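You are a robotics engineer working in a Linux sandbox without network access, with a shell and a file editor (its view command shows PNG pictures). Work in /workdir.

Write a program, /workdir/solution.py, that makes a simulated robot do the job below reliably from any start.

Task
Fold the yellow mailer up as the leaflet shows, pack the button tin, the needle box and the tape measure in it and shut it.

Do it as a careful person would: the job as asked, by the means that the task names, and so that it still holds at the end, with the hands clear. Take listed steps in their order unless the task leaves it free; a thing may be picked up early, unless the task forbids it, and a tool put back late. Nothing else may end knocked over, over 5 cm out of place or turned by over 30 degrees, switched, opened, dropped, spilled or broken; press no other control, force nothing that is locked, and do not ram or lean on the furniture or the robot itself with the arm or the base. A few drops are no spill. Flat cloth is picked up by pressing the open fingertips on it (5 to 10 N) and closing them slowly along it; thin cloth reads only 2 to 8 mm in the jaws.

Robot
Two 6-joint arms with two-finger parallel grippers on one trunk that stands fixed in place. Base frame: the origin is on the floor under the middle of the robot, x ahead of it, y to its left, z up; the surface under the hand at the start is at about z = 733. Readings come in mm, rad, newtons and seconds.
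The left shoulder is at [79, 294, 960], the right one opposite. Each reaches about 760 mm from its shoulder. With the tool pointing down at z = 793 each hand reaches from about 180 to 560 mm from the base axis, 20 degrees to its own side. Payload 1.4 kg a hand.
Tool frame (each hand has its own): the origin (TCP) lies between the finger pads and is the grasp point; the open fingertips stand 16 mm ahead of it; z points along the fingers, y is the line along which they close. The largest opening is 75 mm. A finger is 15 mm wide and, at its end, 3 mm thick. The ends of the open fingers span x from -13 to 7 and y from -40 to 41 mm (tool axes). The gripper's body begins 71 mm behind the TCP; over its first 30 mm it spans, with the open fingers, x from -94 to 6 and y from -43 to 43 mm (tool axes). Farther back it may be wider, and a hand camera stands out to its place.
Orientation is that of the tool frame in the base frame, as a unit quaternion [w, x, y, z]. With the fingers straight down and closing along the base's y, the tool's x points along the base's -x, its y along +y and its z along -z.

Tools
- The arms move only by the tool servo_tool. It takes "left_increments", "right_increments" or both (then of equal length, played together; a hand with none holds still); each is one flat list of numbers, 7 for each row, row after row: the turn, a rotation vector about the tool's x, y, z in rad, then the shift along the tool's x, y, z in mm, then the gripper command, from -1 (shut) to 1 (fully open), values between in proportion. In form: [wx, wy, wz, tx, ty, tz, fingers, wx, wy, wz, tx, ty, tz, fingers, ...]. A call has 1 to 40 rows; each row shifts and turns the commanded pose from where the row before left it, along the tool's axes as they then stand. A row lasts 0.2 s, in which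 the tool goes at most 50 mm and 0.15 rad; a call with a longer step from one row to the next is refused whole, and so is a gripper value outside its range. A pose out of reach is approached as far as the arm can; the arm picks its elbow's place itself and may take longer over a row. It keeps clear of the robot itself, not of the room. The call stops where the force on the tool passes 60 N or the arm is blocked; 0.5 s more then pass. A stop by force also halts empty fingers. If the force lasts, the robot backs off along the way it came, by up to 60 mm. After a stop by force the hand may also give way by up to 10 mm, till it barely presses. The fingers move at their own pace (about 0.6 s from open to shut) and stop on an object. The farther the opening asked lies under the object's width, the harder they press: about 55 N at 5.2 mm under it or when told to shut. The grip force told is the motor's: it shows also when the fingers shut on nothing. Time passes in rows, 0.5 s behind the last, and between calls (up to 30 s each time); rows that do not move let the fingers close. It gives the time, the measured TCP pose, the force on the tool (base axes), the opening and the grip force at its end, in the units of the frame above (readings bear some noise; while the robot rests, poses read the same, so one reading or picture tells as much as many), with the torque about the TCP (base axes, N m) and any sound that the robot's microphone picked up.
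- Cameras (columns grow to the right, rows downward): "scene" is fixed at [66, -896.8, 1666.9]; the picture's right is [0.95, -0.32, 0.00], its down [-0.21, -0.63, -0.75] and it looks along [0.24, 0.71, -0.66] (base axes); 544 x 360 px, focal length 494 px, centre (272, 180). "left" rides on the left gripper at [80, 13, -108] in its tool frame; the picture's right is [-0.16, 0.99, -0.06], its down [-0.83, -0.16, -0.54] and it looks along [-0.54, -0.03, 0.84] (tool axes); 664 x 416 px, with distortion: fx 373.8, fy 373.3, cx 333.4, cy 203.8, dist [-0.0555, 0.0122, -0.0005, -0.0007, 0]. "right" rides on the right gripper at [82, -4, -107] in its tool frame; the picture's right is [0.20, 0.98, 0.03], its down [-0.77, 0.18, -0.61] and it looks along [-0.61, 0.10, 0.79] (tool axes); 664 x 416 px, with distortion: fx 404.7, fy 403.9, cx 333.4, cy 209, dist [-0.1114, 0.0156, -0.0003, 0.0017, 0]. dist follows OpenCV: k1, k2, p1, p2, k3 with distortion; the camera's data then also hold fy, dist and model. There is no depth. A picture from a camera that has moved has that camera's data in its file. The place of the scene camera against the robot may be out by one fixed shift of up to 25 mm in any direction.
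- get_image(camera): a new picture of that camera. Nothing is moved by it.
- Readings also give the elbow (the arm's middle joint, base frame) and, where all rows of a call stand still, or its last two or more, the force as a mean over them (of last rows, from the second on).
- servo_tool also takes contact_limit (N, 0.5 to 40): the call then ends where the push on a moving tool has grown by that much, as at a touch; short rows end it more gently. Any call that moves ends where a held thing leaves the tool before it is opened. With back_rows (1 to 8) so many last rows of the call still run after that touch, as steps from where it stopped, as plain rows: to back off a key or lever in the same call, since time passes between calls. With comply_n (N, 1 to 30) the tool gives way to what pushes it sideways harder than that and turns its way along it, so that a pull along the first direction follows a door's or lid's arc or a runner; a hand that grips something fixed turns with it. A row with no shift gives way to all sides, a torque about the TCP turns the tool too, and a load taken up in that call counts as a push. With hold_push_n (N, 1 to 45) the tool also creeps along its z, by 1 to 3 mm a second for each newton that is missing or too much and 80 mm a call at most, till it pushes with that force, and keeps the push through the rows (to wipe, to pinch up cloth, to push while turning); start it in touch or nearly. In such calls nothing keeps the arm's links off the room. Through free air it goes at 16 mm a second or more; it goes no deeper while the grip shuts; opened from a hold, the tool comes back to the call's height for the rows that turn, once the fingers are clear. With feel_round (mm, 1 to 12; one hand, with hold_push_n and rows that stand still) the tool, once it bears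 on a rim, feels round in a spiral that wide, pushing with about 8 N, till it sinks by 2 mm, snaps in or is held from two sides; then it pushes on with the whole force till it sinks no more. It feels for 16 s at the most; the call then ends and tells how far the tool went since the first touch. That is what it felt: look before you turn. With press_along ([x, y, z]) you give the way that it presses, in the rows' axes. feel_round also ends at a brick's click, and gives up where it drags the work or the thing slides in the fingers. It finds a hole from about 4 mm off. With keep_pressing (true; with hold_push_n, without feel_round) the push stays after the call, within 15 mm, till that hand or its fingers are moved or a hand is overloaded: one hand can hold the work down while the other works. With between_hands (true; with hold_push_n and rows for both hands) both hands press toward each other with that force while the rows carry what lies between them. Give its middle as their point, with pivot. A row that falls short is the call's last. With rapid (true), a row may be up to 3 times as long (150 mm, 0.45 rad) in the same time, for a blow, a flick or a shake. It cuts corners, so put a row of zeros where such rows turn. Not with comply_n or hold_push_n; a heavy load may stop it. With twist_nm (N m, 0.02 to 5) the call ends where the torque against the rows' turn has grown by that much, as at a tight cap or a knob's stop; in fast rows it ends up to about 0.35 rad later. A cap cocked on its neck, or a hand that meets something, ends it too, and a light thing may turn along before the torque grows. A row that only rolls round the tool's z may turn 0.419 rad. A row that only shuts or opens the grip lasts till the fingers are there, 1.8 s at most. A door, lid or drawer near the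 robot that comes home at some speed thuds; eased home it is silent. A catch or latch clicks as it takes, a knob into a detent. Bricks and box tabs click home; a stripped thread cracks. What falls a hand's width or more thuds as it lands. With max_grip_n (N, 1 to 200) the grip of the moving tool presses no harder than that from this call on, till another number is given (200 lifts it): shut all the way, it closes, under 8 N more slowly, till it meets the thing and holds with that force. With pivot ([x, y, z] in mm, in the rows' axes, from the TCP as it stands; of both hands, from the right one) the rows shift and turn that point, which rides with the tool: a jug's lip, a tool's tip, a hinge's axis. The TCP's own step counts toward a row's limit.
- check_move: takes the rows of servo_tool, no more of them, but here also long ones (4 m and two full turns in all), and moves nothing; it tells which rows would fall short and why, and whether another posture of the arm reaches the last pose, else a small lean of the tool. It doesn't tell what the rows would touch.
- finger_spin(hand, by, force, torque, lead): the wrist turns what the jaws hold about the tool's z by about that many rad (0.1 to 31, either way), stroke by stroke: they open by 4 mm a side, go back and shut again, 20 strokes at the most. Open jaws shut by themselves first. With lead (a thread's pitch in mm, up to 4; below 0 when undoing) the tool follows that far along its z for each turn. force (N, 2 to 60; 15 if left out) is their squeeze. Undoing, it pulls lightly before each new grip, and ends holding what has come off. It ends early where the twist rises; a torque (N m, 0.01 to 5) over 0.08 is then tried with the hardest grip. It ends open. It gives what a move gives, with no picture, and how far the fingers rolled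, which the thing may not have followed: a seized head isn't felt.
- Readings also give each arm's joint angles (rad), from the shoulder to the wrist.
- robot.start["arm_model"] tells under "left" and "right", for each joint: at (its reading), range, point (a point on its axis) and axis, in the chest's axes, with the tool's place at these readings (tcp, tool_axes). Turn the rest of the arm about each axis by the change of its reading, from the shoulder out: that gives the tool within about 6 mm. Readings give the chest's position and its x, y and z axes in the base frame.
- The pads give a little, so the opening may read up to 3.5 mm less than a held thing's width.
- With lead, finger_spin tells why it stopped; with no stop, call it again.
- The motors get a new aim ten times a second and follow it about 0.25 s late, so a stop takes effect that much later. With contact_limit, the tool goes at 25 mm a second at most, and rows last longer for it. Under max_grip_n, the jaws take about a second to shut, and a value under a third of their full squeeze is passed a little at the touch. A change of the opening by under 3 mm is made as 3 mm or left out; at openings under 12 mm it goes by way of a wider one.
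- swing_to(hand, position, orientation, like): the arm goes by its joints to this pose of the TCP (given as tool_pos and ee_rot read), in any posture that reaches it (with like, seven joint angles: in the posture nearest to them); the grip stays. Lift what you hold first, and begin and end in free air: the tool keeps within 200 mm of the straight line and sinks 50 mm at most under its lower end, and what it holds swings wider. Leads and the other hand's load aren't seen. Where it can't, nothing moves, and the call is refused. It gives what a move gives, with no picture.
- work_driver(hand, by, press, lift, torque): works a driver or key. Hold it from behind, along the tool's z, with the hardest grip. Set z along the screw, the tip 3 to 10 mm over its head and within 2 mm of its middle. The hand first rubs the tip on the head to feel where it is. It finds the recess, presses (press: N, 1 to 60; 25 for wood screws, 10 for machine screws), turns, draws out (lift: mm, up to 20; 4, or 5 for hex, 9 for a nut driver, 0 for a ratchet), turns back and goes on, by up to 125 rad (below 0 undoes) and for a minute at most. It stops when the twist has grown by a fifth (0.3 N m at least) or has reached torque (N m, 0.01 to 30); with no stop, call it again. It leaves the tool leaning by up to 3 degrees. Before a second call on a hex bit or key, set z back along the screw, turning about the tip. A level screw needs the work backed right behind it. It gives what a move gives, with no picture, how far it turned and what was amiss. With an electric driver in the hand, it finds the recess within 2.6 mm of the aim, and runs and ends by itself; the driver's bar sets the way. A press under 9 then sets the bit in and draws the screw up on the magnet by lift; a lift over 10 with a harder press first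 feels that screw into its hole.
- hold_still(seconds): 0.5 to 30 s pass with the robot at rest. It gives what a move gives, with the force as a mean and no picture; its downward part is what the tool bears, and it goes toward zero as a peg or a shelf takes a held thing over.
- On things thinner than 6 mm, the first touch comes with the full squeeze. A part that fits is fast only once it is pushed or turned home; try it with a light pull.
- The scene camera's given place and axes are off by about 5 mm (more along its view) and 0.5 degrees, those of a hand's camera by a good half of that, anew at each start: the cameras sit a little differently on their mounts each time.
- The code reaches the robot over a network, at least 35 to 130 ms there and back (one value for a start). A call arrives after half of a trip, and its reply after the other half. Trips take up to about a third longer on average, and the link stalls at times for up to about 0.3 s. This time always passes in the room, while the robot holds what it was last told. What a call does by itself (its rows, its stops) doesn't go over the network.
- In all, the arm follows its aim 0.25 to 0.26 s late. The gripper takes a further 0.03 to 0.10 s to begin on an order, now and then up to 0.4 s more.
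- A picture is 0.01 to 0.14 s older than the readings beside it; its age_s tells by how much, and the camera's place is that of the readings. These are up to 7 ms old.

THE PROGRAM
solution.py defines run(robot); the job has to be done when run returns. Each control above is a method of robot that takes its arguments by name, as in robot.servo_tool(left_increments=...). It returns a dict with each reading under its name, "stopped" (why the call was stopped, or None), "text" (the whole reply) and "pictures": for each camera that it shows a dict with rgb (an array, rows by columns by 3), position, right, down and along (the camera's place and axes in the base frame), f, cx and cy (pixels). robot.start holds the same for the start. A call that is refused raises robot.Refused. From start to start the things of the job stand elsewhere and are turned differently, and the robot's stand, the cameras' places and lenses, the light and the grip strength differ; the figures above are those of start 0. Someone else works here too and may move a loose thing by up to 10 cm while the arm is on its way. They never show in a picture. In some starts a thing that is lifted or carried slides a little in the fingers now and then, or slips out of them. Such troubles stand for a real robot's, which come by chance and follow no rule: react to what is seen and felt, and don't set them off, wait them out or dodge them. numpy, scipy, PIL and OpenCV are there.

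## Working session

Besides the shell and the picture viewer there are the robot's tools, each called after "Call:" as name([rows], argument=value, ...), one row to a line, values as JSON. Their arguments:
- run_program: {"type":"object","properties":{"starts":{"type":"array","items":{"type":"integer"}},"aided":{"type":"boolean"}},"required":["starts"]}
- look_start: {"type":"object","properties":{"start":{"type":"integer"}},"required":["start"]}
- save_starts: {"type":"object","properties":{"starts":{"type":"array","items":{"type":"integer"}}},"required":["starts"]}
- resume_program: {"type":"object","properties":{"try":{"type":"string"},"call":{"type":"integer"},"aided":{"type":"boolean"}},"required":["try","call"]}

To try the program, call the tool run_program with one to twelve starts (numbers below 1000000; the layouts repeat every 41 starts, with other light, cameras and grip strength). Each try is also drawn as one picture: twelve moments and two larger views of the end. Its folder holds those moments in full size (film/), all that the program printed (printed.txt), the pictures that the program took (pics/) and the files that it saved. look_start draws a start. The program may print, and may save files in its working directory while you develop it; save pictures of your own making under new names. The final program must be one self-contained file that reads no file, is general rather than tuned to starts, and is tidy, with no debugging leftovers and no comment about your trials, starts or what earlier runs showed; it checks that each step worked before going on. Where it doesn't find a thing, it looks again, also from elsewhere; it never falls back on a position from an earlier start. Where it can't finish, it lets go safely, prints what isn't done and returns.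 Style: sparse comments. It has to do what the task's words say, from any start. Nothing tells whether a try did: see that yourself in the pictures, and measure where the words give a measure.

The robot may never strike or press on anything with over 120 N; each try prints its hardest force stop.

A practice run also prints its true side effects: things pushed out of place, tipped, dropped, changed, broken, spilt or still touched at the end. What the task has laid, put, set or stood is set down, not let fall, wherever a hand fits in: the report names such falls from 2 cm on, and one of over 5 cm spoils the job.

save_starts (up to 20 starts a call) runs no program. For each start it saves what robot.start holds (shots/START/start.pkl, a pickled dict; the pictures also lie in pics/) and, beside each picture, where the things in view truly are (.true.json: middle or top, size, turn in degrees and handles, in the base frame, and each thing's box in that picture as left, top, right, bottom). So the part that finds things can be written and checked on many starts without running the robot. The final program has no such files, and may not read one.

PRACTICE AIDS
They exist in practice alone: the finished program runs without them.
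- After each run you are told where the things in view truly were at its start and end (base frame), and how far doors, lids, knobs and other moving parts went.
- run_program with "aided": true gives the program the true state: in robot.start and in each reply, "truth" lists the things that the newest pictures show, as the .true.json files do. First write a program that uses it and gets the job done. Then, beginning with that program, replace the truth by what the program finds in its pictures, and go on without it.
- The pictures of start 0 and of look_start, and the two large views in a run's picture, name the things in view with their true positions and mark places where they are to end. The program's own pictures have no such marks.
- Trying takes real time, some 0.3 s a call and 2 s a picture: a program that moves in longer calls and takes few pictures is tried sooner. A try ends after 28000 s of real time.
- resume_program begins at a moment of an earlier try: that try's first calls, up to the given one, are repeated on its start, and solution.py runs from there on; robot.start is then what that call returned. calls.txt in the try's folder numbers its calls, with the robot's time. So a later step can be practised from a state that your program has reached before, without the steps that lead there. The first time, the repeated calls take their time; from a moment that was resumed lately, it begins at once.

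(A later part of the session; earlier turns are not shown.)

View /workdir/runs/140_start64/film.png

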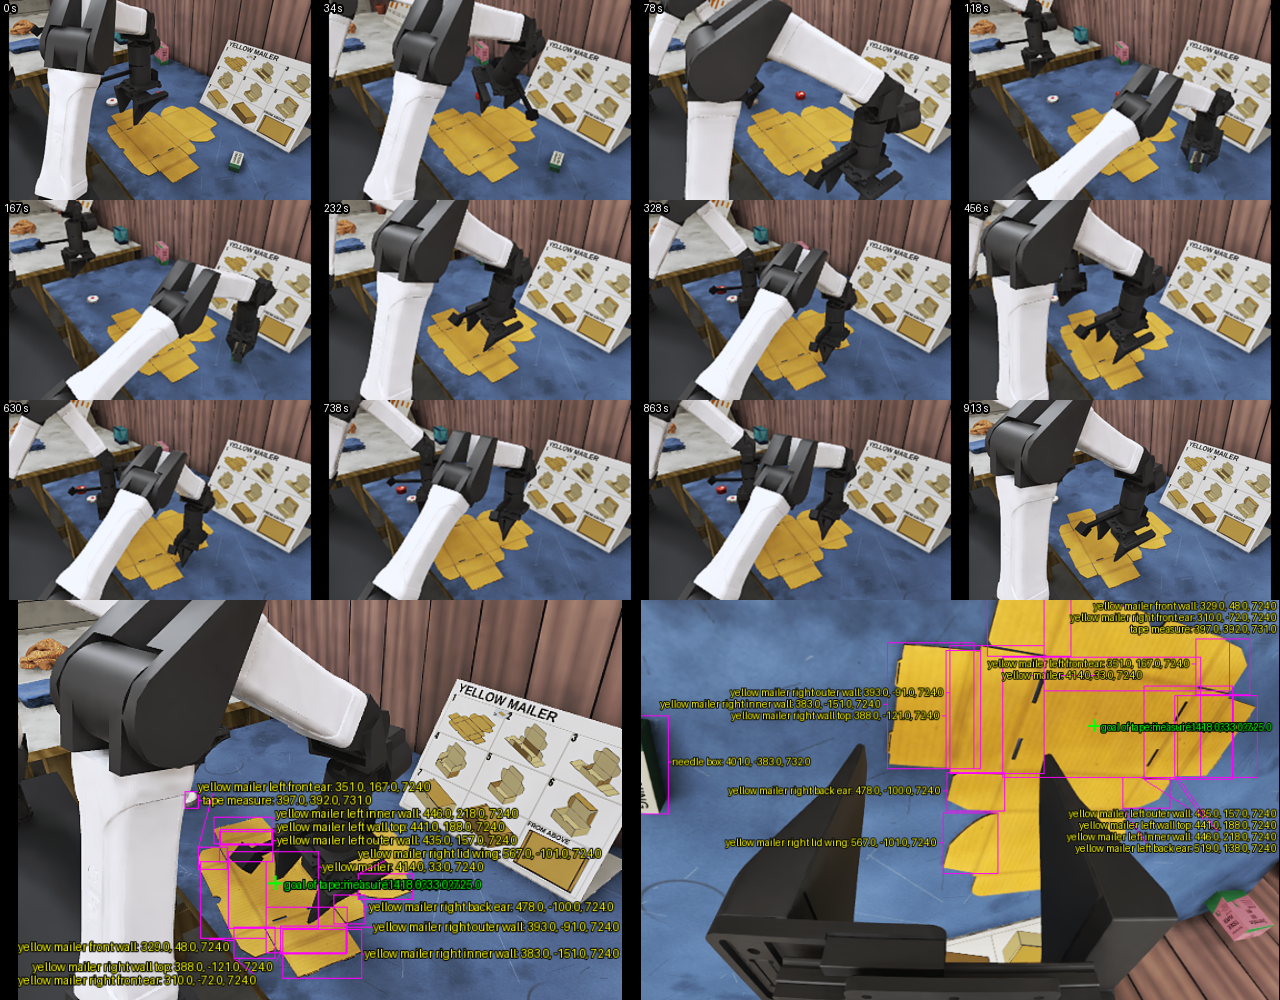

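```bash
cd /workdir && cat src/setup.py
```

```text
MIDDLE, CENTROID = vec(0, 62, 0), vec(0, 55, 0)
# Inside corners of the blank's outline: where a fingertip is set down, and where it is then aimed.
NOTCHES = {'front': ((170, -76, 0), (149, -60, 0)), 'back': ((170, 76, 0), (149, 60, 0)),
           'wing': ((132, 127, 0), (99, 116, 0)), 'tuck': ((104, 240, 0), (84, 222, 0))}
THUMB = (0, -130, 0), (0, -108, 0)
PAIRS = [('back', 'front'), ('front', 'back'), ('tuck', 'front'), ('front', 'tuck'), ('wing', 'front'), ('front', 'wing'),
         ('wing', 'wing')]


def middle_of(box):
    return origin(box) + rz(box['yaw']) @ MIDDLE


def placed_at(box, middle, yaw):
    x, y, _ = middle - rz(yaw) @ MIDDLE
    return {**box, 'x': x, 'y': y, 'yaw': yaw}


def partway(a, b, t):
    return placed_at(a, (1 - t) * middle_of(a) + t * middle_of(b), a['yaw'] + t * wrap(b['yaw'] - a['yaw']))


def pushed(box, notch, way):
    """Where the flat blank gets to while a fingertip that pushes it this way goes 20 mm."""
    spin = np.cross(notch - CENTROID, way) / 120 ** 2
    step = 20 / np.linalg.norm(way + np.cross(spin, notch - CENTROID))
    return placed_at(box, middle_of(box) + step * rz(box['yaw']) @ way, box['yaw'] + np.degrees(step * spin[2]))


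def swept(a, b):
    return np.concatenate([carry(frames(partway(a, b, t)), OWNER[::2], EDGE[::2]) for t in np.linspace(0, 1, 30)])


def hover(pose):
    """Where a hand's camera sees well what it would take at this pose."""
    return pose.moved(70 * UP + np.clip(65 - 190 * pose.R[2, 0], 0, 65) * unit(pose.R[:, 0] * (1, 1, 0)))


def leaning(pose):
    return abs(pose.R[2, 1]) > 0.1


class Setup(Bench):
    """Finds everything, clears the work place and slides the mailer about."""

    def survey(self):
        for _ in range(3):
            views = self.tour(OVERVIEW + STUDY[::2])
            score, blank = find_blank(views[:2 * len(OVERVIEW)], self.box)
            blank = score > 0.5 and self.sight.study(views, blank)
            if blank:
                self.box = blank
                found = find_things([self.sight.placed(view) for view in views], blank['z'])
                self.things = {name: thing for name, (score, thing) in found.items() if score > 0.45}
                self.table = Table(views, blank, self.things.values())
                if len(self.things) == len(THINGS):
                    return
        raise Trouble('not found: ' + (', '.join(set(THINGS) - set(self.things)) if self.table else 'the mailer'))

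    def study(self):
        for _ in range(2):
            blank = self.sight.study(self.tour(STUDY[::-1]), self.box)
            if blank:
                self.box = blank
                return
            self.find_mailer()
        print('the close pictures of the blank disagree; going by the first survey')

    def berth(self, x):
        """The mailer squared up before the robot, as far ahead up to x as there is room for it."""
        for x in np.arange(x, 300, -5.0):
            goal = {**self.box, 'x': x, 'y': 0.0, 'yaw': -90.0}
            edges = carry(frames(goal), OWNER, EDGE)
            if self.table.room(edges[edges[:, 2] < goal['z'] + 80]) > 24:
                break
        return goal

    def route(self, goal):
        """Places by which the mailer gets to a goal without touching anything fixed."""
        for x in np.arange(goal['x'] + 62, 330, -5.0):
            if self.table.room(vec(x, 0, 0)) > 265:
                break
        stops = [self.box, *(placed_at(goal, vec(x, 0, 0), box['yaw']) for box in (self.box, goal)), goal]
        return stops[next((k for k in (3, 2) if self.passable(stops[k])), 1):]

    def passable(self, goal):
        return self.table.room(swept(self.box, goal)) >= min(18, self.table.room(swept(self.box, self.box)) - 4)

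    def track(self, s, points, swings=(0, 60, -70)):
        """Poses that slide the shut fingertips along the table through these points, as far as the arm can."""
        path = []
        for p, step in zip(points, np.diff(points, axis=0, prepend=points[:1])):
            way, home = step / max(np.linalg.norm(step), 1e-3), homeward(s, p)
            leans = [(home + 180, tilt) for tilt in range(0, 57, 7)] + [(180, 15), (180, 30)]
            poses = (Pose(p + tilt / 10 * UP, stance(home + s * swings[0], toward, tilt), 0, 2.2 * (way - UP))
                     for toward, tilt in leans)
            pose = next((pose for pose in poses if self.rig.reaches(HAND[s], pose, pose.moved(40 * UP))), None)
            # Friction wedges a fingertip against the table where it is pushed ahead of its arm.
            if not pose or self.table.depth(p) < 8 or UP @ self.rig.give(HAND[s], pose) @ (UP - 1.45 * way) < 0:
                return max(path, self.track(s, points, swings[1:]) if swings[1:] else [], key=len)
            path.append(pose)
        return path

    def push(self, paths):
        self.go({s: [*self.rig.detour(HAND[s], path[0].moved(40 * UP)), path[0].moved(9 * UP)]
                 for s, path in paths.items()})
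        self.go({s: path[0].moved(push=-3 * UP) for s, path in paths.items()}, 30, rest=1)
        paths = {s: [pose.moved((self.at(s).p - path[0].p) * UP, push=pose.push) for pose in path]
                 for s, path in paths.items()}
        self.go(paths, 60, rest=1)
        self.go({s: path[-1].moved(push=0.3 * path[-1].push) for s, path in paths.items()}, rest=1)
        self.go({s: [self.at(s).moved(gap=0), self.at(s).moved(40 * UP, 0)] for s in paths})

    def steer(self, goal):
        """Takes the flat blank toward a goal between two fingertips in opposite notches, as far as they can."""
        stages, best = [self.box] + [partway(self.box, goal, t) for t in np.linspace(0, 1, 13)], [(), ()]
        for pair in PAIRS:
            for k in (1, -1):
                points = {s: np.array([origin(box) + rz(box['yaw']) @ (vec(k * s, 1, 1) * NOTCHES[notch][i > 0])
                                       for i, box in enumerate(stages)]) for s, notch in zip(HAND, pair)}
                dx, dy, _ = (points[-1] - points[1]).T
                free = dy + 0.4 * np.maximum(abs(dx) - 270, 0) > 185
                # A fingertip that twists far in the narrow notch by a wing jams there.
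                for s in (s for s, notch in zip(HAND, pair) if notch == 'wing'):
                    twist = homeward(s, points[s].T) - [box['yaw'] for box in stages]
                    free &= abs(wrap(twist - twist[1])) < 36
                count = np.cumprod(free).sum()
                if count > len(best):
                    best = max(best, list(zip(*(self.track(s, points[s][:count]) for s in HAND))), key=len)
        if len(best) > 3:
            self.push(dict(zip(HAND, zip(*best))))
            self.box = stages[len(best) - 1]
        return len(best) > 3

    def shove(self):
        """Brings the flat blank nearer to the work place with one fingertip in a notch."""
        def astray(box):
            return np.linalg.norm(middle_of(box) - (WORK + 30, 0, box['z'])) + 2 * abs(wrap(box['yaw'] + 90))

        options = []
        for entry, notch in (np.array(ends) * (k, 1, 1) for ends in (*NOTCHES.values(), THUMB) for k in (1, -1)):
            for way in (unit(CENTROID - notch), *(rz(a) @ unit(notch - entry) for a in (-38, 38))):
                stages = [self.box]
                while len(stages) < 6 and astray(pushed(stages[-1], notch, way)) < astray(stages[-1]) - 4:
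                    stages.append(pushed(stages[-1], notch, way))
                points = [origin(box) + rz(box['yaw']) @ p for box, p in zip(stages[:1] + stages, [entry] + 6 * [notch])]
                for s in HAND if len(stages) > 1 else ():
                    path = self.track(s, points) if s * points[0][1] < 150 else []
                    goal = stages[max(len(path) - 2, 0)]
                    if len(path) > 2 and self.passable(goal) and self.table.depth(middle_of(goal)) > 100:
                        options.append((astray(goal) + s * points[0][1] / 20, s, path, goal))
        if not options:
            raise Trouble('the mailer is out of reach')
        _, s, path, goal = min(options, key=lambda option: option[0])
        self.withdraw(-s)
        self.push({s: path})
        self.box = goal

    def square_up(self):
        for n in range(12):
            goal = self.berth(WORK - 8)
            stops = self.route(goal)
            self.clear(np.concatenate([swept(a, b) for a, b in zip([self.box] + stops, stops)]))
            self.find_mailer()
            if np.linalg.norm(origin(goal) - origin(self.box)) < 9 + n and abs(wrap(self.box['yaw'] + 90)) < 3 + n / 2:
                self.box['yaw'] = wrap(self.box['yaw'] + 90) - 90
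                return
            if not self.steer(self.route(goal)[0]):
                self.shove()
        raise Trouble('the mailer will not slide into place')

    def in_the_way(self, p, sweep):
        return (abs(p[1]) < 365 - 0.8 * max(0, p[0] - 520)
                or np.linalg.norm(sweep[:, :2] - p[:2], axis=1).min() < 65)

    def clear(self, sweep):
        for _ in range(8):
            names = [name for name, thing in self.things.items() if self.in_the_way(thing.p, sweep)]
            if not names:
                return
            self.put_aside(max(names, key=lambda name: abs(self.things[name].p[1])), sweep)
        raise Trouble('the work place cannot be cleared')

    def grasp_at(self, thing, bearing, tilt, lean=0):
        gap, deeper = min(75, 2 * thing.half[1] + 26), max(0, tilt - 25) / 4
        R = rz(bearing) @ rx(lean) @ stance(0, 180, tilt)
        return Pose(thing.p + rz(bearing) @ vec(-deeper, 0, 6 + gap / 2 * abs(R[2, 1])), R, gap)

    def grasps(self, thing, tilts, leans=(0,)):
        """The ways to take a thing, best first: side, tilt and pose."""
        others = np.concatenate([np.r_[t.outline(), [t.p]] for t in self.things.values() if t.name != thing.name])
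        options = []
        for s in HAND:
            home = homeward(s, thing.p)
            for bearing in home + np.arange(-105, 106, 15) if thing.round else (thing.yaw, thing.yaw + 180):
                for rank, tilt in enumerate(tilts):
                    for lean in leans:
                        pose = self.grasp_at(thing, bearing, tilt, lean)
                        near = abs((others - thing.p) @ rz(bearing))[:, :2] - (24, pose.gap / 2 + 12)
                        cost = (abs(wrap(bearing - home)) / 90 + rank + abs(lean) / 2 + s * thing.p[1] / 30
                                + max(0, 8 - near.max(1).min()))
                        options.append((cost, s, tilt, pose))
        for _, s, tilt, pose in sorted(options, key=lambda option: option[0]):
            if self.rig.reaches(HAND[s], pose, hover(pose)) and all(map(self.spares_mailer, (pose, hover(pose)))):
                yield s, tilt, pose

    def sighted(self, thing, views, z=None):
        masks = [~tones(view, self.box['z']).bare & (view.card == 0) for view in views]
        if z is None:
            near = (np.linalg.norm((GRID - thing.p)[..., :2], axis=2) < 130) & (self.table.distance > 10)
            score, seen = find_things(views, self.box['z'], near)[thing.name]
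            guess = seen if score > 0.45 else thing
        else:
            guess = Thing(thing.name, vec(*thing.p[:2], z), thing.yaw)
        seen, share = fit_thing(views, masks, guess)
        return seen if share > 0.85 else None

    def seek(self, name):
        for stops in (OVERVIEW, OVERVIEW[::-1]):
            score, self.things[name] = find_things(self.tour(stops), self.box['z'], self.table.distance > 10)[name]
            if score > 0.45:
                return self.park(*HAND)
        raise Trouble('the %s is not to be found' % name)

    def inspect(self, s, thing, pose):
        """Brings a hand over the pose at which it would take a thing; gives the thing as it is seen from there."""
        self.withdraw(-s)
        self.lift(s)
        if abs(pose.p[0] - self.aim(s).p[0]) > 220:
            self.withdraw(s)
        self.go({s: self.rig.detour(HAND[s], hover(pose))}, 180)
        return self.sighted(thing, self.views(s))

    def pick(self, name, plan):
        """Takes a thing in the way that plan chooses for it as it is last seen; gives that choice."""
        for n in range(7):
            if n == 4:
                self.seek(name)
            thing = self.things[name]
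            choice = plan(thing)
            if not choice:
                return None
            s, pose = choice[:2]
            seen = self.inspect(s, thing, pose)
            if not seen:
                self.seek(name)
                continue
            self.things[name], twist = seen, 0 if seen.round else wrap(2 * (seen.yaw - thing.yaw)) / 2
            if np.linalg.norm(seen.p - thing.p) > 10 or abs(twist) > 8:
                continue
            pose = Pose(pose.p + seen.p - thing.p, rz(twist) @ pose.R, pose.gap)
            self.go({s: [pose.moved(36 * UP), pose.moved(6 * UP)]}, 70)
            self.go({s: pose.moved(-4 * UP, push=-5 * UP)}, 30, rest=2)
            # The touch tells the table's height here, and with it a close picture places the thing exactly.
            rise = self.at(s).lowest() - seen.p[2]
            close = rise < 13 and self.sighted(seen, self.views(s), seen.p[2] + rise)
            if close and np.linalg.norm((close.p - seen.p)[:2]) < 18:
                self.go({s: pose.moved(close.p - seen.p)}, 40, rest=1)
                self.rig.settle(HAND[s], within=1.5)
                width = 2 * seen.half[1]
                if 0.8 < (self.grip(s, force=7.5) if seen.round else self.grip_lightly(s, width)) / width < 1.17:
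                    return choice
            self.loosen(s, pose.gap)
            self.lift(s)
        raise Trouble('the %s cannot be picked up' % name)

    def level_way(self, s, goal):
        return [pose.moved((goal.p - pose.p) * UP, self.aim(s).gap) for pose in self.rig.detour(HAND[s], goal)]

    def deliver(self, s, name, way, landing):
        """Carries a thing low over the table, then along a way, and sets it down; tells whether it stayed held."""
        self.rig.carried, gap = {HAND[s]: 2 * self.things[name].half[1]}, self.aim(s).gap
        try:
            self.go({s: self.aim(s).moved(36 * UP)}, 70)
            for leg in (self.level_way(s, way[0]), [pose.moved(gap=gap) for pose in way[1:]]):
                if not self.rig.holds():
                    raise Trouble('it has slipped out')
                self.go({s: leg}, 100)
            self.rig.settle(HAND[s], within=1.5)
            self.go({s: [pose.moved(gap=gap, push=-2 * UP) for pose in landing]}, 30, rest=1)
            return True
        except Trouble as why:
            print('%s: %s' % (name, why))
            self.rig.wait(1)
            if self.rig.holds():
                self.go({s: self.aim(s).moved((landing[0].p - self.aim(s).p) * UP)}, 40, rest=1)
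                self.loosen(s, self.at(s).gap + 10)
            return False
        finally:
            self.rig.carried, self.things[name].p = {}, vec(*self.at(s).p[:2], self.box['z'])

    def fetch(self, s, thing):
        """Draws a thing that lies awkwardly at arm's length nearer, with the fingertips behind its nearer end."""
        home, along = homeward(s, thing.p), rz(thing.yaw)[:, 0]
        inward = rz(home)[:, 0]
        end = thing.p + np.sign(along @ inward) * (thing.half[0] - thing.half[1]) * along + 14 * UP
        path = [Pose(end + d * inward, stance(home, home + 180, 42), 0, inward - 1.2 * UP) for d in range(-36, 45, 6)]
        path = [pose for pose in path if self.rig.reaches(HAND[s], pose, pose.moved(40 * UP))]
        if len(path) < 6:
            raise Trouble('the %s is out of reach' % thing.name)
        self.push({s: path})
        thing.p = thing.p + 30 * inward

    def put_aside(self, name, sweep):
        """Sets a thing down beside the work place, turned so that it is easy to take again."""
        spots = [vec(x, y * s, self.box['z']) for x in range(260, 560, 20) for y in range(385, 560, 20) for s in HAND]
        spots = [p for p in spots if self.table.depth(p) > 70 and self.table.room(p) > 90
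                 and np.linalg.norm(sweep[:, :2] - p[:2], axis=1).min() > 80
                 and all(np.linalg.norm(t.p - p) > 100 for t in self.things.values() if t.name != name)]

        def plan(thing):
            for s, tilt, pose in self.grasps(thing, (20, 30, 10, 40, 0, -10, -20, -28), (0, 12, -12)):
                ends = [(p, tilt) for p in sorted(spots, key=lambda p: np.linalg.norm(p - thing.p) + 2 * abs(p[0] - 400))]
                if leaning(pose):
                    ends = [(thing.p + rz(homeward(s, thing.p)) @ vec(d, 0, 0), tilt)
                            for d, tilt in ((20, 20), (20, 30), (20, 40), (-30, -10), (-30, -20))]
                for p, tilt in ends[:60]:
                    down = self.grasp_at(Thing(name, p), homeward(s, p), tilt)
                    if self.rig.reaches(HAND[s], down):
                        return s, pose, down, Thing(name, p, homeward(s, p))

        choice = self.pick(name, plan)
        if not choice:
            thing = self.things[name]
            s = 1 if thing.p[1] < 0 else -1
            thing = self.things[name] = self.inspect(s, thing, self.grasp_at(thing, homeward(s, thing.p), 40)) or thing
            return plan(thing) or self.fetch(s, thing)
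        s, pose, down, self.things[name] = choice
        if leaning(pose):
            # A leaning hand has the thing only by its edges, so it just turns it on the spot.
            self.go({s: self.level_way(s, down.moved(3 * UP))}, 50, rest=1)
        else:
            self.deliver(s, name, [down.moved(36 * UP), down.moved(8 * UP)], [down])
        self.loosen(s, pose.gap)
        self.go({s: [self.aim(s).moved(36 * UP), hover(self.aim(s))]})
        seen = self.sighted(self.things[name], self.views(s))
        if seen:
            self.things[name] = seen
        else:
            self.seek(name)
```

```bash
cd /workdir && cat src/arm.py && cat b.sh && wc -l src/*.py
```

```text
# Expected size of an arm's reading errors: joint zeros, gains and sags (deg), link lengths,
# base shift and lean, tool shift, camera shift and lean.
ERRORS = np.r_[[2.5] * 6, [0.6] * 6, [0.5] * 6, [1.5] * 3, [8] * 3, [0.8] * 3, [1] * 3, [3] * 3, [0.4] * 3]
DRAG = np.radians([0.11, 0.45, 0.42, 0.28, 0.26, 0.26])
STIFFNESS = vec(78, 78, 78, 10.5, 10.5, 10) * 1000
FLEX = vec(0.25, 0.08, 0.08, 0.07, 0.07, 0.12)


class Arm:
    """Relates what an arm's motors read to where its tool truly is."""

    def __init__(self, hand):
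        self.hand = hand
        self.errors = np.zeros(len(ERRORS))

    def terms(self, q):
        P, A, _, R = chain(self.hand, q)
        spots = np.array([(P[1] + P[2]) / 2, (P[2] + P[3]) / 2, (P[3] + P[4]) / 2,
                          P[4] + 30 * R[:, 2], P[4] + 80 * R[:, 2]])
        weight = vec(13.7, 9.8, 4.4, 3.9, 6.9) / 1000
        lever = np.array([weight[max(j - 1, 0):] @ (spots[max(j - 1, 0):] - P[j]) for j in range(6)])
        load = (lever[:, 0] * A[:, 1] - lever[:, 1] * A[:, 0]) / vec(1, 8, 6, 1, 1, 1)
        return np.array([np.ones(6), q - vec(0.6, 0.7, 1.5, 0.7, 1.57, 0), load - vec(0, 0.8, 0.8, 0, 0, 0)])

    def true(self, q, errors=None, terms=None):
        e = self.errors if errors is None else errors
        terms = self.terms(q) if terms is None else terms
        P, _, p, R = chain(self.hand, q + np.radians((e[:18].reshape(3, 6) * terms).sum(0)))
        p = p + (e[18:21] / vec(264, FORE, 74)) @ (P[2:5] - P[1:4]) + R @ e[27:30]
        B = turn(np.radians(e[24:27]))
        return B @ (p - vec(400, 0, 750)) + vec(400, 0, 750) + e[21:24], B @ R

    def joints(self, p, R):
        """The readings at which the tool truly has this pose, and the room to the limits."""
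        a, A = p, R
        for _ in range(3):
            b, B = self.true(solve_arm(self.hand, a, A)[0])
            a, A = a + p - b, R @ B.T @ A
        return solve_arm(self.hand, a, A)

    def camera(self, q, mount, errors=None, terms=None):
        e = self.errors if errors is None else errors
        p, R = self.true(q, e, terms)
        return p + R @ (mount[0] + e[30:33]), R @ turn(np.radians(e[33:])) @ mount[1]

    def solids(self, q, gap):
        """Corners of convex solids around the fingers, the hand, its camera and the links."""
        p, R = self.true(q)
        finger = np.array([(x, gap / 2 + y, z) for z, back, thick in ((16, -6, 3), (-32, -50, 20), (-58, -92, 27))
                           for x in (6, back) for y in (0, thick)])
        cube = np.array([(x, y, z) for x in (-1, 1) for y in (-1, 1) for z in (-1, 1)])
        parts = [finger, finger * (1, -1, 1), cube * (50, 70, 20) + (-44, 0, -79), cube * 15 + (88, 0, -122)]
        P = chain(self.hand, q)[0]
        ends = [*P[1:5], p + R @ vec(-44, 0, -110)]
        ball = np.r_[np.eye(3), -np.eye(3), cube / 3 ** 0.5]
        return [part @ R.T + p for part in parts] + [np.r_[a + 48 * ball, b + 44 * ball] for a, b in zip(ends, ends[1:])]
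# b.sh [STOP [TRACE [CAMS]]] dev build; b.sh final
P="kin cam arm box rig track sight table bench setup walls sides pack lid job"
for k in $P; do [ -f src/$k.py ] && cat src/$k.py; done > solution.py
[ "$1" = final ] || { cat src/dev2.py; echo "LIMIT=${LIMIT:-0};STOP=${1:-99};TRACE='$2'.split();CAMS='${3:-scene}'.split()"; } >> solution.py
python3 -m py_compile solution.py
    58 src/arm.py
   178 src/bench.py
    44 src/box.py
    52 src/cam.py
    56 src/dev.py
   141 src/dev2.py
    37 src/e1.py
    29 src/e10.py
    15 src/e11.py
    58 src/e12.py
   218 src/e13.py
   218 src/e13_full.py
    13 src/e14.py
    14 src/e15.py
    24 src/e2.py
    13 src/e3.py
    13 src/e4.py
    27 src/e5.py
    17 src/e6.py
    17 src/e7.py
    16 src/e8.py
    50 src/e9.py
    45 src/job.py
     7 src/job0.py
    89 src/kin.py
   154 src/lid.py
   171 src/lid_old.py
    51 src/pack.py
   231 src/rig.py
    30 src/rig0.py
   342 src/setup.py
   175 src/sides.py
   126 src/sight.py
   119 src/table.py
   166 src/track.py
   186 src/walls.py
  3200 total
```

```bash
cd /workdir && cat src/rig.py src/bench.py
```

```text
TIP = vec(0, 0, 16)


class Trouble(Exception):
    pass


class Pose:
    """Where a hand's fingertips (midway between them) are, its axes, its opening and the force it exerts."""

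    def __init__(self, p, R, gap=0.0, push=(0, 0, 0)):
        self.p, self.R, self.gap, self.push = np.array(p, float), R, float(gap), np.array(push, float)

    def moved(self, d=(0, 0, 0), gap=None, push=(0, 0, 0)):
        return Pose(self.p + d, self.R, self.gap if gap is None else gap, push)

    def lowest(self):
        return self.p[2] - abs(self.R[2, :2]) @ (6, self.gap / 2)

    def toward(self, other, t):
        return Pose(self.p + t * (other.p - self.p), self.R @ turn(t * turn_of(self.R.T @ other.R)),
                    self.gap + t * (other.gap - self.gap), self.push + t * (other.push - self.push))


def stance(camera, toward=0.0, tilt=0.0):
    """Tool axes: upright with the camera at this bearing, then tilted to point toward a bearing."""
    return rz(toward) @ ry(-tilt) @ rz(camera + 180 - toward) @ DOWN


class Rig:
    """Moves both hands through true poses."""

    def __init__(self, robot):
        self.robot, self.last = robot, robot.start
        self.arm = {h: Arm(h) for h in HANDS}
        self.sent, self.aim, self.q, self.lead = {h: self.read(h) for h in HANDS}, {}, {}, {}
        self.clicks, self.carried, self.adrift, self.chest = 0, {}, set(), 166
        for h in HANDS:
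            self.adopt(h, self.last[h + '_opening'])

    def read(self, h):
        return np.array(self.last[h + '_tool_pos']), from_quat(self.last[h + '_ee_rot'])

    def angles(self, h):
        """The joint angles, with the flex under load that the motors don't see."""
        q = solve_arm(h, *self.read(h))[0]
        return q - FLEX * (solve_arm(h, *self.sent[h])[0] - self.lead[h] - q)

    def at(self, h):
        p, R = self.arm[h].true(self.angles(h))
        return Pose(p + R @ TIP, R, self.last[h + '_opening'])

    def holds(self):
        return all(self.last[h + '_opening'] > 0.75 * width and self.last[h + '_grasp_force'] > 0.35
                   for h, width in self.carried.items())

    def adopt(self, h, gap):
        self.lead[h] = np.zeros(6)
        self.q[h], self.aim[h] = self.angles(h), self.at(h).moved(gap=gap)

    def rebase(self, h):
        p, R = self.arm[h].true(self.q[h])
        self.aim[h] = Pose(p + R @ TIP, R, self.aim[h].gap)

    def joints(self, h, pose):
        return self.arm[h].joints(pose.p - pose.R @ TIP, pose.R)

    def crowding(self, h, q, gap):
        """How far the hand and forearm come into the space kept free before the robot's chest."""
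        solids = self.arm[h].solids(q, gap)
        corners = np.concatenate([*solids[:2], solids[2] + (16, 0, 0), solids[3], *solids[-2:]])
        return np.max(self.chest - corners[corners[:, 2] < 915, 0], initial=0)

    def reaches(self, h, *poses):
        for pose in poses:
            q, room = self.joints(h, pose)
            if room < 0.1 or self.crowding(h, q, pose.gap):
                return False
        return True

    def command(self, h, pose):
        q, room = self.joints(h, pose)
        if room < 0.005:
            raise Trouble('the %s hand cannot reach %s' % (h, pose.p.round()))
        # The command leads each joint by its friction.
        lead = self.lead[h]
        self.lead[h] = np.clip(lead + 3 * (q - self.q[h]), np.minimum(lead, -DRAG), np.maximum(lead, DRAG))
        self.lead[h] += (np.clip(self.lead[h], -DRAG, DRAG) - self.lead[h]) * np.minimum(1, 10 * abs(q - self.q[h]))
        P, A, p, R = chain(h, q)
        wind = np.cross(A, p + R @ TIP - P) @ pose.push / STIFFNESS
        self.aim[h], self.q[h] = pose, q
        return Pose(*chain(h, q + self.lead[h] + wind)[2:], pose.gap)

    def row(self, h, pose):
        p0, R0 = self.sent[h]
        self.sent[h] = pose.p, pose.R
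        return [*turn_of(R0.T @ pose.R), *(R0.T @ (pose.p - p0)), np.clip(pose.gap / 37.5 - 1, -1, 1)]

    def paced(self, orders):
        """The same orders, with steps put in where they lie more than a row apart."""
        steps = {h: [Pose(*self.sent[h])] for h in orders}
        for poses in zip(*orders.values()):
            legs = {h: (steps[h][-1], pose) for h, pose in zip(orders, poses)}
            n = int(max(max(np.linalg.norm(b.p - a.p) / 48, np.linalg.norm(turn_of(a.R.T @ b.R)) / 0.145)
                        for a, b in legs.values())) + 1
            for h, (a, b) in legs.items():
                steps[h] += [a.toward(b, (k + 1) / n).moved(gap=b.gap) for k in range(n)]
        return {h: poses[1:] for h, poses in steps.items()}

    def send(self, orders, options):
        """Plays the first of these orders; gives those that are left."""
        orders, sent, done = self.paced(orders), dict(self.sent), 40
        idle = {h: self.read(h) for h in HANDS if h not in orders}
        rows = {h + '_increments': [float(x) for pose in poses[:done] for x in self.row(h, pose)]
                for h, poses in orders.items()}
        try:
            self.hear(self.robot.servo_tool(**rows, **options))
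        except self.robot.Refused as why:
            self.sent = sent
            raise Trouble(str(why))
        stopped, short = self.last['stopped'], re.search(r'(left|right) hand out of reach.*?row\D*(\d+)', self.last['text'])
        if short and not stopped:
            for h, poses in orders.items():
                before, last = [Pose(*sent[h]), *poses][int(short[2]) - 1:][:2]
                end = before.toward(last, 0.5 if h == short[1] else 1)
                self.sent[h] = end.p, end.R
            self.adrift |= set(orders)
            self.chest += 10 * ("robot's body" in self.last['text'] and np.linalg.norm(self.aim[short[1]].push) < 8)
            raise Trouble('the %s hand fell short' % short[1])
        if stopped:
            self.sent, self.adrift = {h: idle.get(h, self.read(h)) for h in HANDS}, set(HANDS)
            if not self.holds() or 'left the tool' not in stopped:
                raise Trouble('a move was cut short: %s' % stopped)
            # A stop also takes the push off the hand that holds the work.
            done = int(stopped.split('row')[1].split()[0])
            count = max(map(len, orders.values()))
            orders = {h: orders.get(h, [Pose(*sent[h], self.aim[h].gap)] * count) for h in HANDS}
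            orders = {h: poses + poses[-1:] for h, poses in orders.items()}
        return {h: poses[done:] for h, poses in orders.items()}

    def play(self, paths, **options):
        gaps = {h: self.aim[h].gap for h in HANDS}
        try:
            orders = {h: [self.command(h, pose) for pose in path] for h, path in paths.items()}
            while all(orders.values()):
                orders = self.send(orders, options)
        except Trouble:
            for h in self.adrift.union(paths):
                self.adopt(h, gaps[h] if h in self.carried or not gaps[h] else self.last[h + '_opening'])
            raise

    def resync(self, h):
        """After a stop the command is known only roughly. It lies midway between the rests reached from two sides."""
        self.adrift.discard(h)
        q, rests = solve_arm(h, *self.sent[h])[0], []
        for swing in (0.025, -0.025):
            self.send({h: [Pose(*chain(h, q + k * swing)[2:], self.aim[h].gap) for k in (1, 1, 0.5, 0, 0)]}, {})
            rests.append(solve_arm(h, *self.read(h))[0])
        self.sent[h], self.lead[h] = chain(h, np.mean(rests, axis=0))[2:], DRAG.copy()

    def hear(self, reply):
        self.last = reply
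        self.clicks += reply['text'].count('click')

    def picture(self, h):
        reply = self.robot.get_image(camera=h)
        self.clicks += reply['text'].count('click')
        return reply['pictures'][h]

    def wait(self, seconds):
        self.hear(self.robot.hold_still(seconds=seconds))

    def go(self, ways, speed=120.0, rest=0, **options):
        """Takes each named hand through its poses, in step with the other."""
        ways = {h: [w] if isinstance(w, Pose) else list(w) for h, w in ways.items()}
        paths = {h: [self.aim[h]] for h in ways}
        for i in range(max(map(len, ways.values()))):
            legs = {h: (paths[h][-1], w[min(i, len(w) - 1)]) for h, w in ways.items()}
            n = max(max(np.linalg.norm(b.p - a.p) / (0.2 * speed), np.linalg.norm(turn_of(a.R.T @ b.R)) / 0.125,
                        abs(b.gap - a.gap) / 25, np.linalg.norm(b.push - a.push) / 4, 1) for a, b in legs.values())
            n = int(np.ceil(n - 1e-6))
            for h, (a, b) in legs.items():
                paths[h] += [a.toward(b, (k + 1) / n) for k in range(n)]
        self.play({h: p[1:] + p[-1:] * rest for h, p in paths.items()}, **options)

    def detour(self, h, goal):
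        """Poses on the way along which the joints turn evenly to a goal."""
        end = self.joints(h, goal)[0]
        way = np.linspace(self.q[h], end, 2 + int(5 * abs(end - self.q[h]).max()))[1:-1]
        return [Pose(p + R @ TIP + (self.crowding(h, q, goal.gap), 0, 0), R, goal.gap)
                for q, (p, R) in zip(way, map(self.arm[h].true, way))] + [goal]

    def settle(self, *hands, within=0.8):
        """Trims the commands of hands in free air till they stand where they should."""
        for _ in range(4):
            off = [h for h in hands if np.linalg.norm(self.at(h).p - self.aim[h].p) > within]
            if not off:
                return
            for h in off:
                self.lead[h] = np.clip(self.lead[h] + self.q[h] - self.angles(h), -3 * DRAG, 3 * DRAG)
            self.play({h: [self.aim[h]] for h in off})

    def give(self, h, pose):
        """The matrix that tells how far (mm) the fingertips yield to a force."""
        P, A, p, R = chain(h, self.joints(h, pose)[0])
        levers = np.cross(A, p + R @ TIP - P)
        return levers.T / STIFFNESS @ levers

    def bear(self, h, steps, force=0.0, most=12.0, speed=70.0):
        """Follows (pose, way) steps against a resistance, pushing along each way as hard as it takes."""
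        for i, (pose, way) in enumerate(steps + steps[-1:] * 4):
            self.go({h: pose.moved(push=pose.push + force * way)}, speed)
            lag = (pose.p - self.at(h).p) @ way
            if i >= len(steps) - 1 and (abs(lag) < 1.2 or force >= most):
                break
            force = np.clip(force + lag / (way @ self.give(h, pose) @ way), 0, most)
        return force

    def follow(self, ways, most=11.0):
        """Keeps the fingertips to these poses, whichever way a light load pushes them."""
        push, count = {h: self.aim[h].push for h in ways}, max(map(len, ways.values()))
        for i in range(count + 4):
            self.go({h: way[min(i, len(way) - 1)].moved(push=push[h]) for h, way in ways.items()}, 40)
            lags = {h: self.aim[h].p - self.at(h).p for h in ways}
            if i >= count - 1 and max(map(np.linalg.norm, lags.values())) < 2:
                break
            for h, lag in lags.items():
                push[h] = push[h] + np.linalg.solve(self.give(h, self.aim[h]) + 0.5 * np.eye(3), lag)
                push[h] *= most / max(most, np.linalg.norm(push[h]))


HAND = {1: 'right', -1: 'left'}
WORK = 405
OVERVIEW = [((140, -90, 170), (-90, 0, 0), 75), ((260, -40, 300), (-160, 40, 20), 0), ((410, -60, 290), (-180, 130, 20), 0),
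            ((420, -190, 290), (-50, 20, 20), 0), ((350, -110, 300), (10, 60, 30), 0), ((230, -20, 300), (0, 100, 10), 75)]
OVER_TRAY = [((170, -88, 150), (-90, 180, 15), 75)]
BESIDE_LID = [((190, -58, 195), (-30, 150, 29), 75), ((190, -58, 122), (-30, 150, 42), 75)]
STUDY = [((120, -50, 120), (0, 100, 38), 75), ((110, -40, 190), (-20, 130, 35), 0), ((120, 40, 200), (-10, 180, 35), 75),
         ((80, 40, 120), (0, 175, 25), 0), ((140, 20, 110), (-45, 0, 0), 75), ((200, 0, 110), (-60, 160, 30), 0),
         ((70, 60, 100), (-90, 180, 35), 75), ((150, 60, 100), (-90, 180, 10), 0), ((115, -40, 110), (-90, 90, 27), 75),
         ((130, 20, 170), (-110, 75, 30), 0), ((110, -60, 120), (-135, 0, 0), 75), ((130, -20, 130), (-90, 90, 15), 0)]


def wrap(deg):
    return (deg + 180) % 360 - 180


def cs(deg):
    return np.cos(np.radians(deg)), np.sin(np.radians(deg))


def homeward(s, p):
    """The bearing from a place to this side's shoulder."""
    return np.degrees(np.arctan2(-300 * s - p[1], 60 - p[0]))


class Bench:
    """The mailer and the hands about it. A side is 1 for the right hand and -1 for the left. Poses are given for
    the right hand, in the mailer's frame (x to its right, y toward its lid), and mirrored for the left."""

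    def __init__(self, robot):
        self.rig = Rig(robot)
        self.sight = Sight(self.rig)
        self.box = dict(x=WORK, y=0, z=730, yaw=-90, **dict.fromkeys(CREASES, 0.0))
        self.table, self.things, self.posts = None, {}, OVER_TRAY

    def way(self, s, *v):
        return rz(self.box['yaw']) @ (vec(s, 1, 1) * v)

    def pose(self, s, p, axes, gap=0, pad=(0, 0, 0), push=(0, 0, 0)):
        """With pad, p is the place of the fingertip that lies on that side."""
        R = stance(*axes) if isinstance(axes, tuple) else axes
        R = rz(self.box['yaw']) @ (vec(s, 1, 1)[:, None] * R * vec(1, s, 1))
        shift = R[:, 1] * np.sign(R[:, 1] @ self.way(s, *pad)) * gap / 2
        return Pose(origin(self.box) + self.way(s, *p) - shift, R, gap, self.way(s, *push))

    def fixed(self, s, p, axes, gap):
        """A pose about the middle of the work place, wherever the mailer lies."""
        pose, R = self.pose(s, p, axes, gap), rz(-90 - self.box['yaw'])
        return Pose(vec(WORK, 0, self.box['z']) + R @ (pose.p - origin(self.box)), R @ pose.R, gap)

    def swung(self, pose, pivot, R, push=(0, 0, 0)):
        M = rz(self.box['yaw'])
        pivot, R = origin(self.box) + M @ pivot, M @ R @ M.T
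        return Pose(pivot + R @ (pose.p - pivot), R @ pose.R, pose.gap, M @ push)

    def aim(self, s):
        return self.rig.aim[HAND[s]]

    def at(self, s):
        return self.rig.at(HAND[s])

    def go(self, ways, speed=120.0, rest=0, **options):
        self.rig.go({HAND[s]: way for s, way in ways.items()}, speed, rest, **options)

    def grip(self, s, gap=0, force=200):
        for _ in range(4):
            before = self.at(s).gap
            self.rig.play({HAND[s]: [self.aim(s).moved(gap=gap)] * 4}, max_grip_n=force)
            if force > 50 or abs(self.at(s).gap - before) < 0.5:
                break
        return self.at(s).gap

    def grip_lightly(self, s, width):
        """Tries ever narrower openings till the thing is felt, since a force limit is passed at the touch."""
        enough = 1.9
        for gap in np.arange(width + 4.2, width - 7, -0.3):
            self.rig.play({HAND[s]: [self.aim(s).moved(gap=gap + more) for more in (4.5, 4.5, 0)]}, max_grip_n=200)
            force = self.rig.last[HAND[s] + '_grasp_force']
            if force > enough:
                break
            # The first touch reads high, as it also shifts the thing.
            if force > 0.3:
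                enough = 1.2
        return self.at(s).gap

    def loosen(self, s, gap):
        self.grip(s, gap, 4.5)
        self.grip(s, gap)

    def lift(self, s, z=100):
        aim = self.aim(s)
        if aim.push.any() or aim.p[2] < self.box['z'] + z - 1:
            tops = [aim.moved(rz(homeward(s, aim.p)) @ vec(back, 0, max(0, self.box['z'] + z - aim.p[2])))
                    for back in range(0, 70, 10)]
            self.go({s: [aim.moved(), next((top for top in tops if self.rig.reaches(HAND[s], top)), tops[0])]})

    def let_go(self, s, gap=30):
        self.go({s: self.at(s).moved(gap=self.aim(s).gap)}, rest=2)
        free = self.aim(s).moved(gap=max(gap, self.aim(s).gap))
        self.go({s: [free, free, free.moved(-50 * free.R[:, 2])]}, max_grip_n=200)

    def come_round(self, s):
        """Lifts a hand; from far behind the upright lid, it also comes back by the side."""
        self.lift(s)
        if self.box['back'] > 45 and self.aim(s).p[0] > self.box['x'] + 150:
            self.withdraw(s)

    def park(self, *sides, post=0):
        for s in sides:
            self.come_round(s)
        shift = np.clip(origin(self.box) - (WORK, 0, 0), (-70, -30, 0), (50, 30, 0))
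        self.go({s: self.rig.detour(HAND[s], self.fixed(s, *self.posts[post]).moved(shift)) for s in sides}, 180)
        for s in sides:
            if HAND[s] in self.rig.adrift:
                self.rig.resync(HAND[s])

    def withdraw(self, s):
        self.lift(s)
        self.go({s: self.rig.detour(HAND[s], self.fixed(s, (370, -90, 150), (-90, 0, 0), 75))}, 180)

    def views(self, *sides):
        self.rig.wait(0.5)
        return [self.sight.view(HAND[s]) for s in sides]

    def tour(self, stops):
        views = []
        for s in HAND:
            self.come_round(s)
        for stop in stops:
            self.go({s: self.rig.detour(HAND[s], self.fixed(s, *stop)) for s in HAND}, 200)
            views += self.views(*HAND)
        return views

    def match(self, views, state, ranges, slack):
        loose = {k: 1.0 if state[k] == 0 else 3.0 for k in CREASES}
        place = dict(x=slack, y=slack, yaw=slack / 2)
        state = search(views, state, ranges)
        rough = refine(views, state, {**place, **dict.fromkeys(ranges, 6.0)}, radii=(14, 10, 7, 5)).state
        return refine(views, search(views, rough, ranges), {**place, **loose, **dict.fromkeys(ranges, 6.0)},
                      radii=(7, 5, 3, 2.5))

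    def look(self, sides, ranges={}, earlier=[]):
        """Updates the mailer's place, and the named creases within their ranges, from these hands' cameras."""
        views = earlier + self.views(*sides)
        fit = self.match(views, self.box, ranges, 4.0)
        for state in (self.box, fit.state) if fit.share < 0.72 else ():
            def moved(d):
                return {**state, **{k: self.box[k] + x for k, x in zip(PLACE, d * (1, 1, 0.6))}}
            shift = climb(lambda d: likeness(views, moved(d), 0), np.zeros(3), (16, 6, 2))
            fit = max(fit, self.match(views, moved(shift), ranges, 6.0), key=lambda f: f.met * f.share)
        if fit.share < 0.45 or fit.met < 25:
            raise Trouble('the mailer is not as expected')
        self.box.update({k: fit.state[k] for k in (*PLACE, *ranges)})
        return fit

    def find_mailer(self, ranges={}):
        def look_round():
            views = []
            for post in range(1, len(self.posts)):
                self.park(*HAND, post=post)
                views += self.views(*HAND)
            self.park(*HAND)
            return self.look(HAND, ranges, views)

        try:
            return look_round()
        except Trouble:
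            views = self.tour(OVERVIEW)
            self.box.update(find_blank(views, self.box)[1])
            self.box.update({k: v for k, v in self.match(views, self.box, ranges, 10).state.items() if k in PLACE})
            return look_round()

    def spares_mailer(self, pose):
        x, y, z = ((carry(frames(self.box), OWNER, EDGE) - pose.p) @ pose.R).T
        hand = (x < 10) & (x > np.maximum(z - 10, -100)) & (abs(y) < pose.gap / 2 + 6 - z / 3) & (abs(z + 100) < 100)
        return not (hand | (abs(np.c_[x - 55, y, z + 137]) < (55, 22, 22)).all(1)).any()
```

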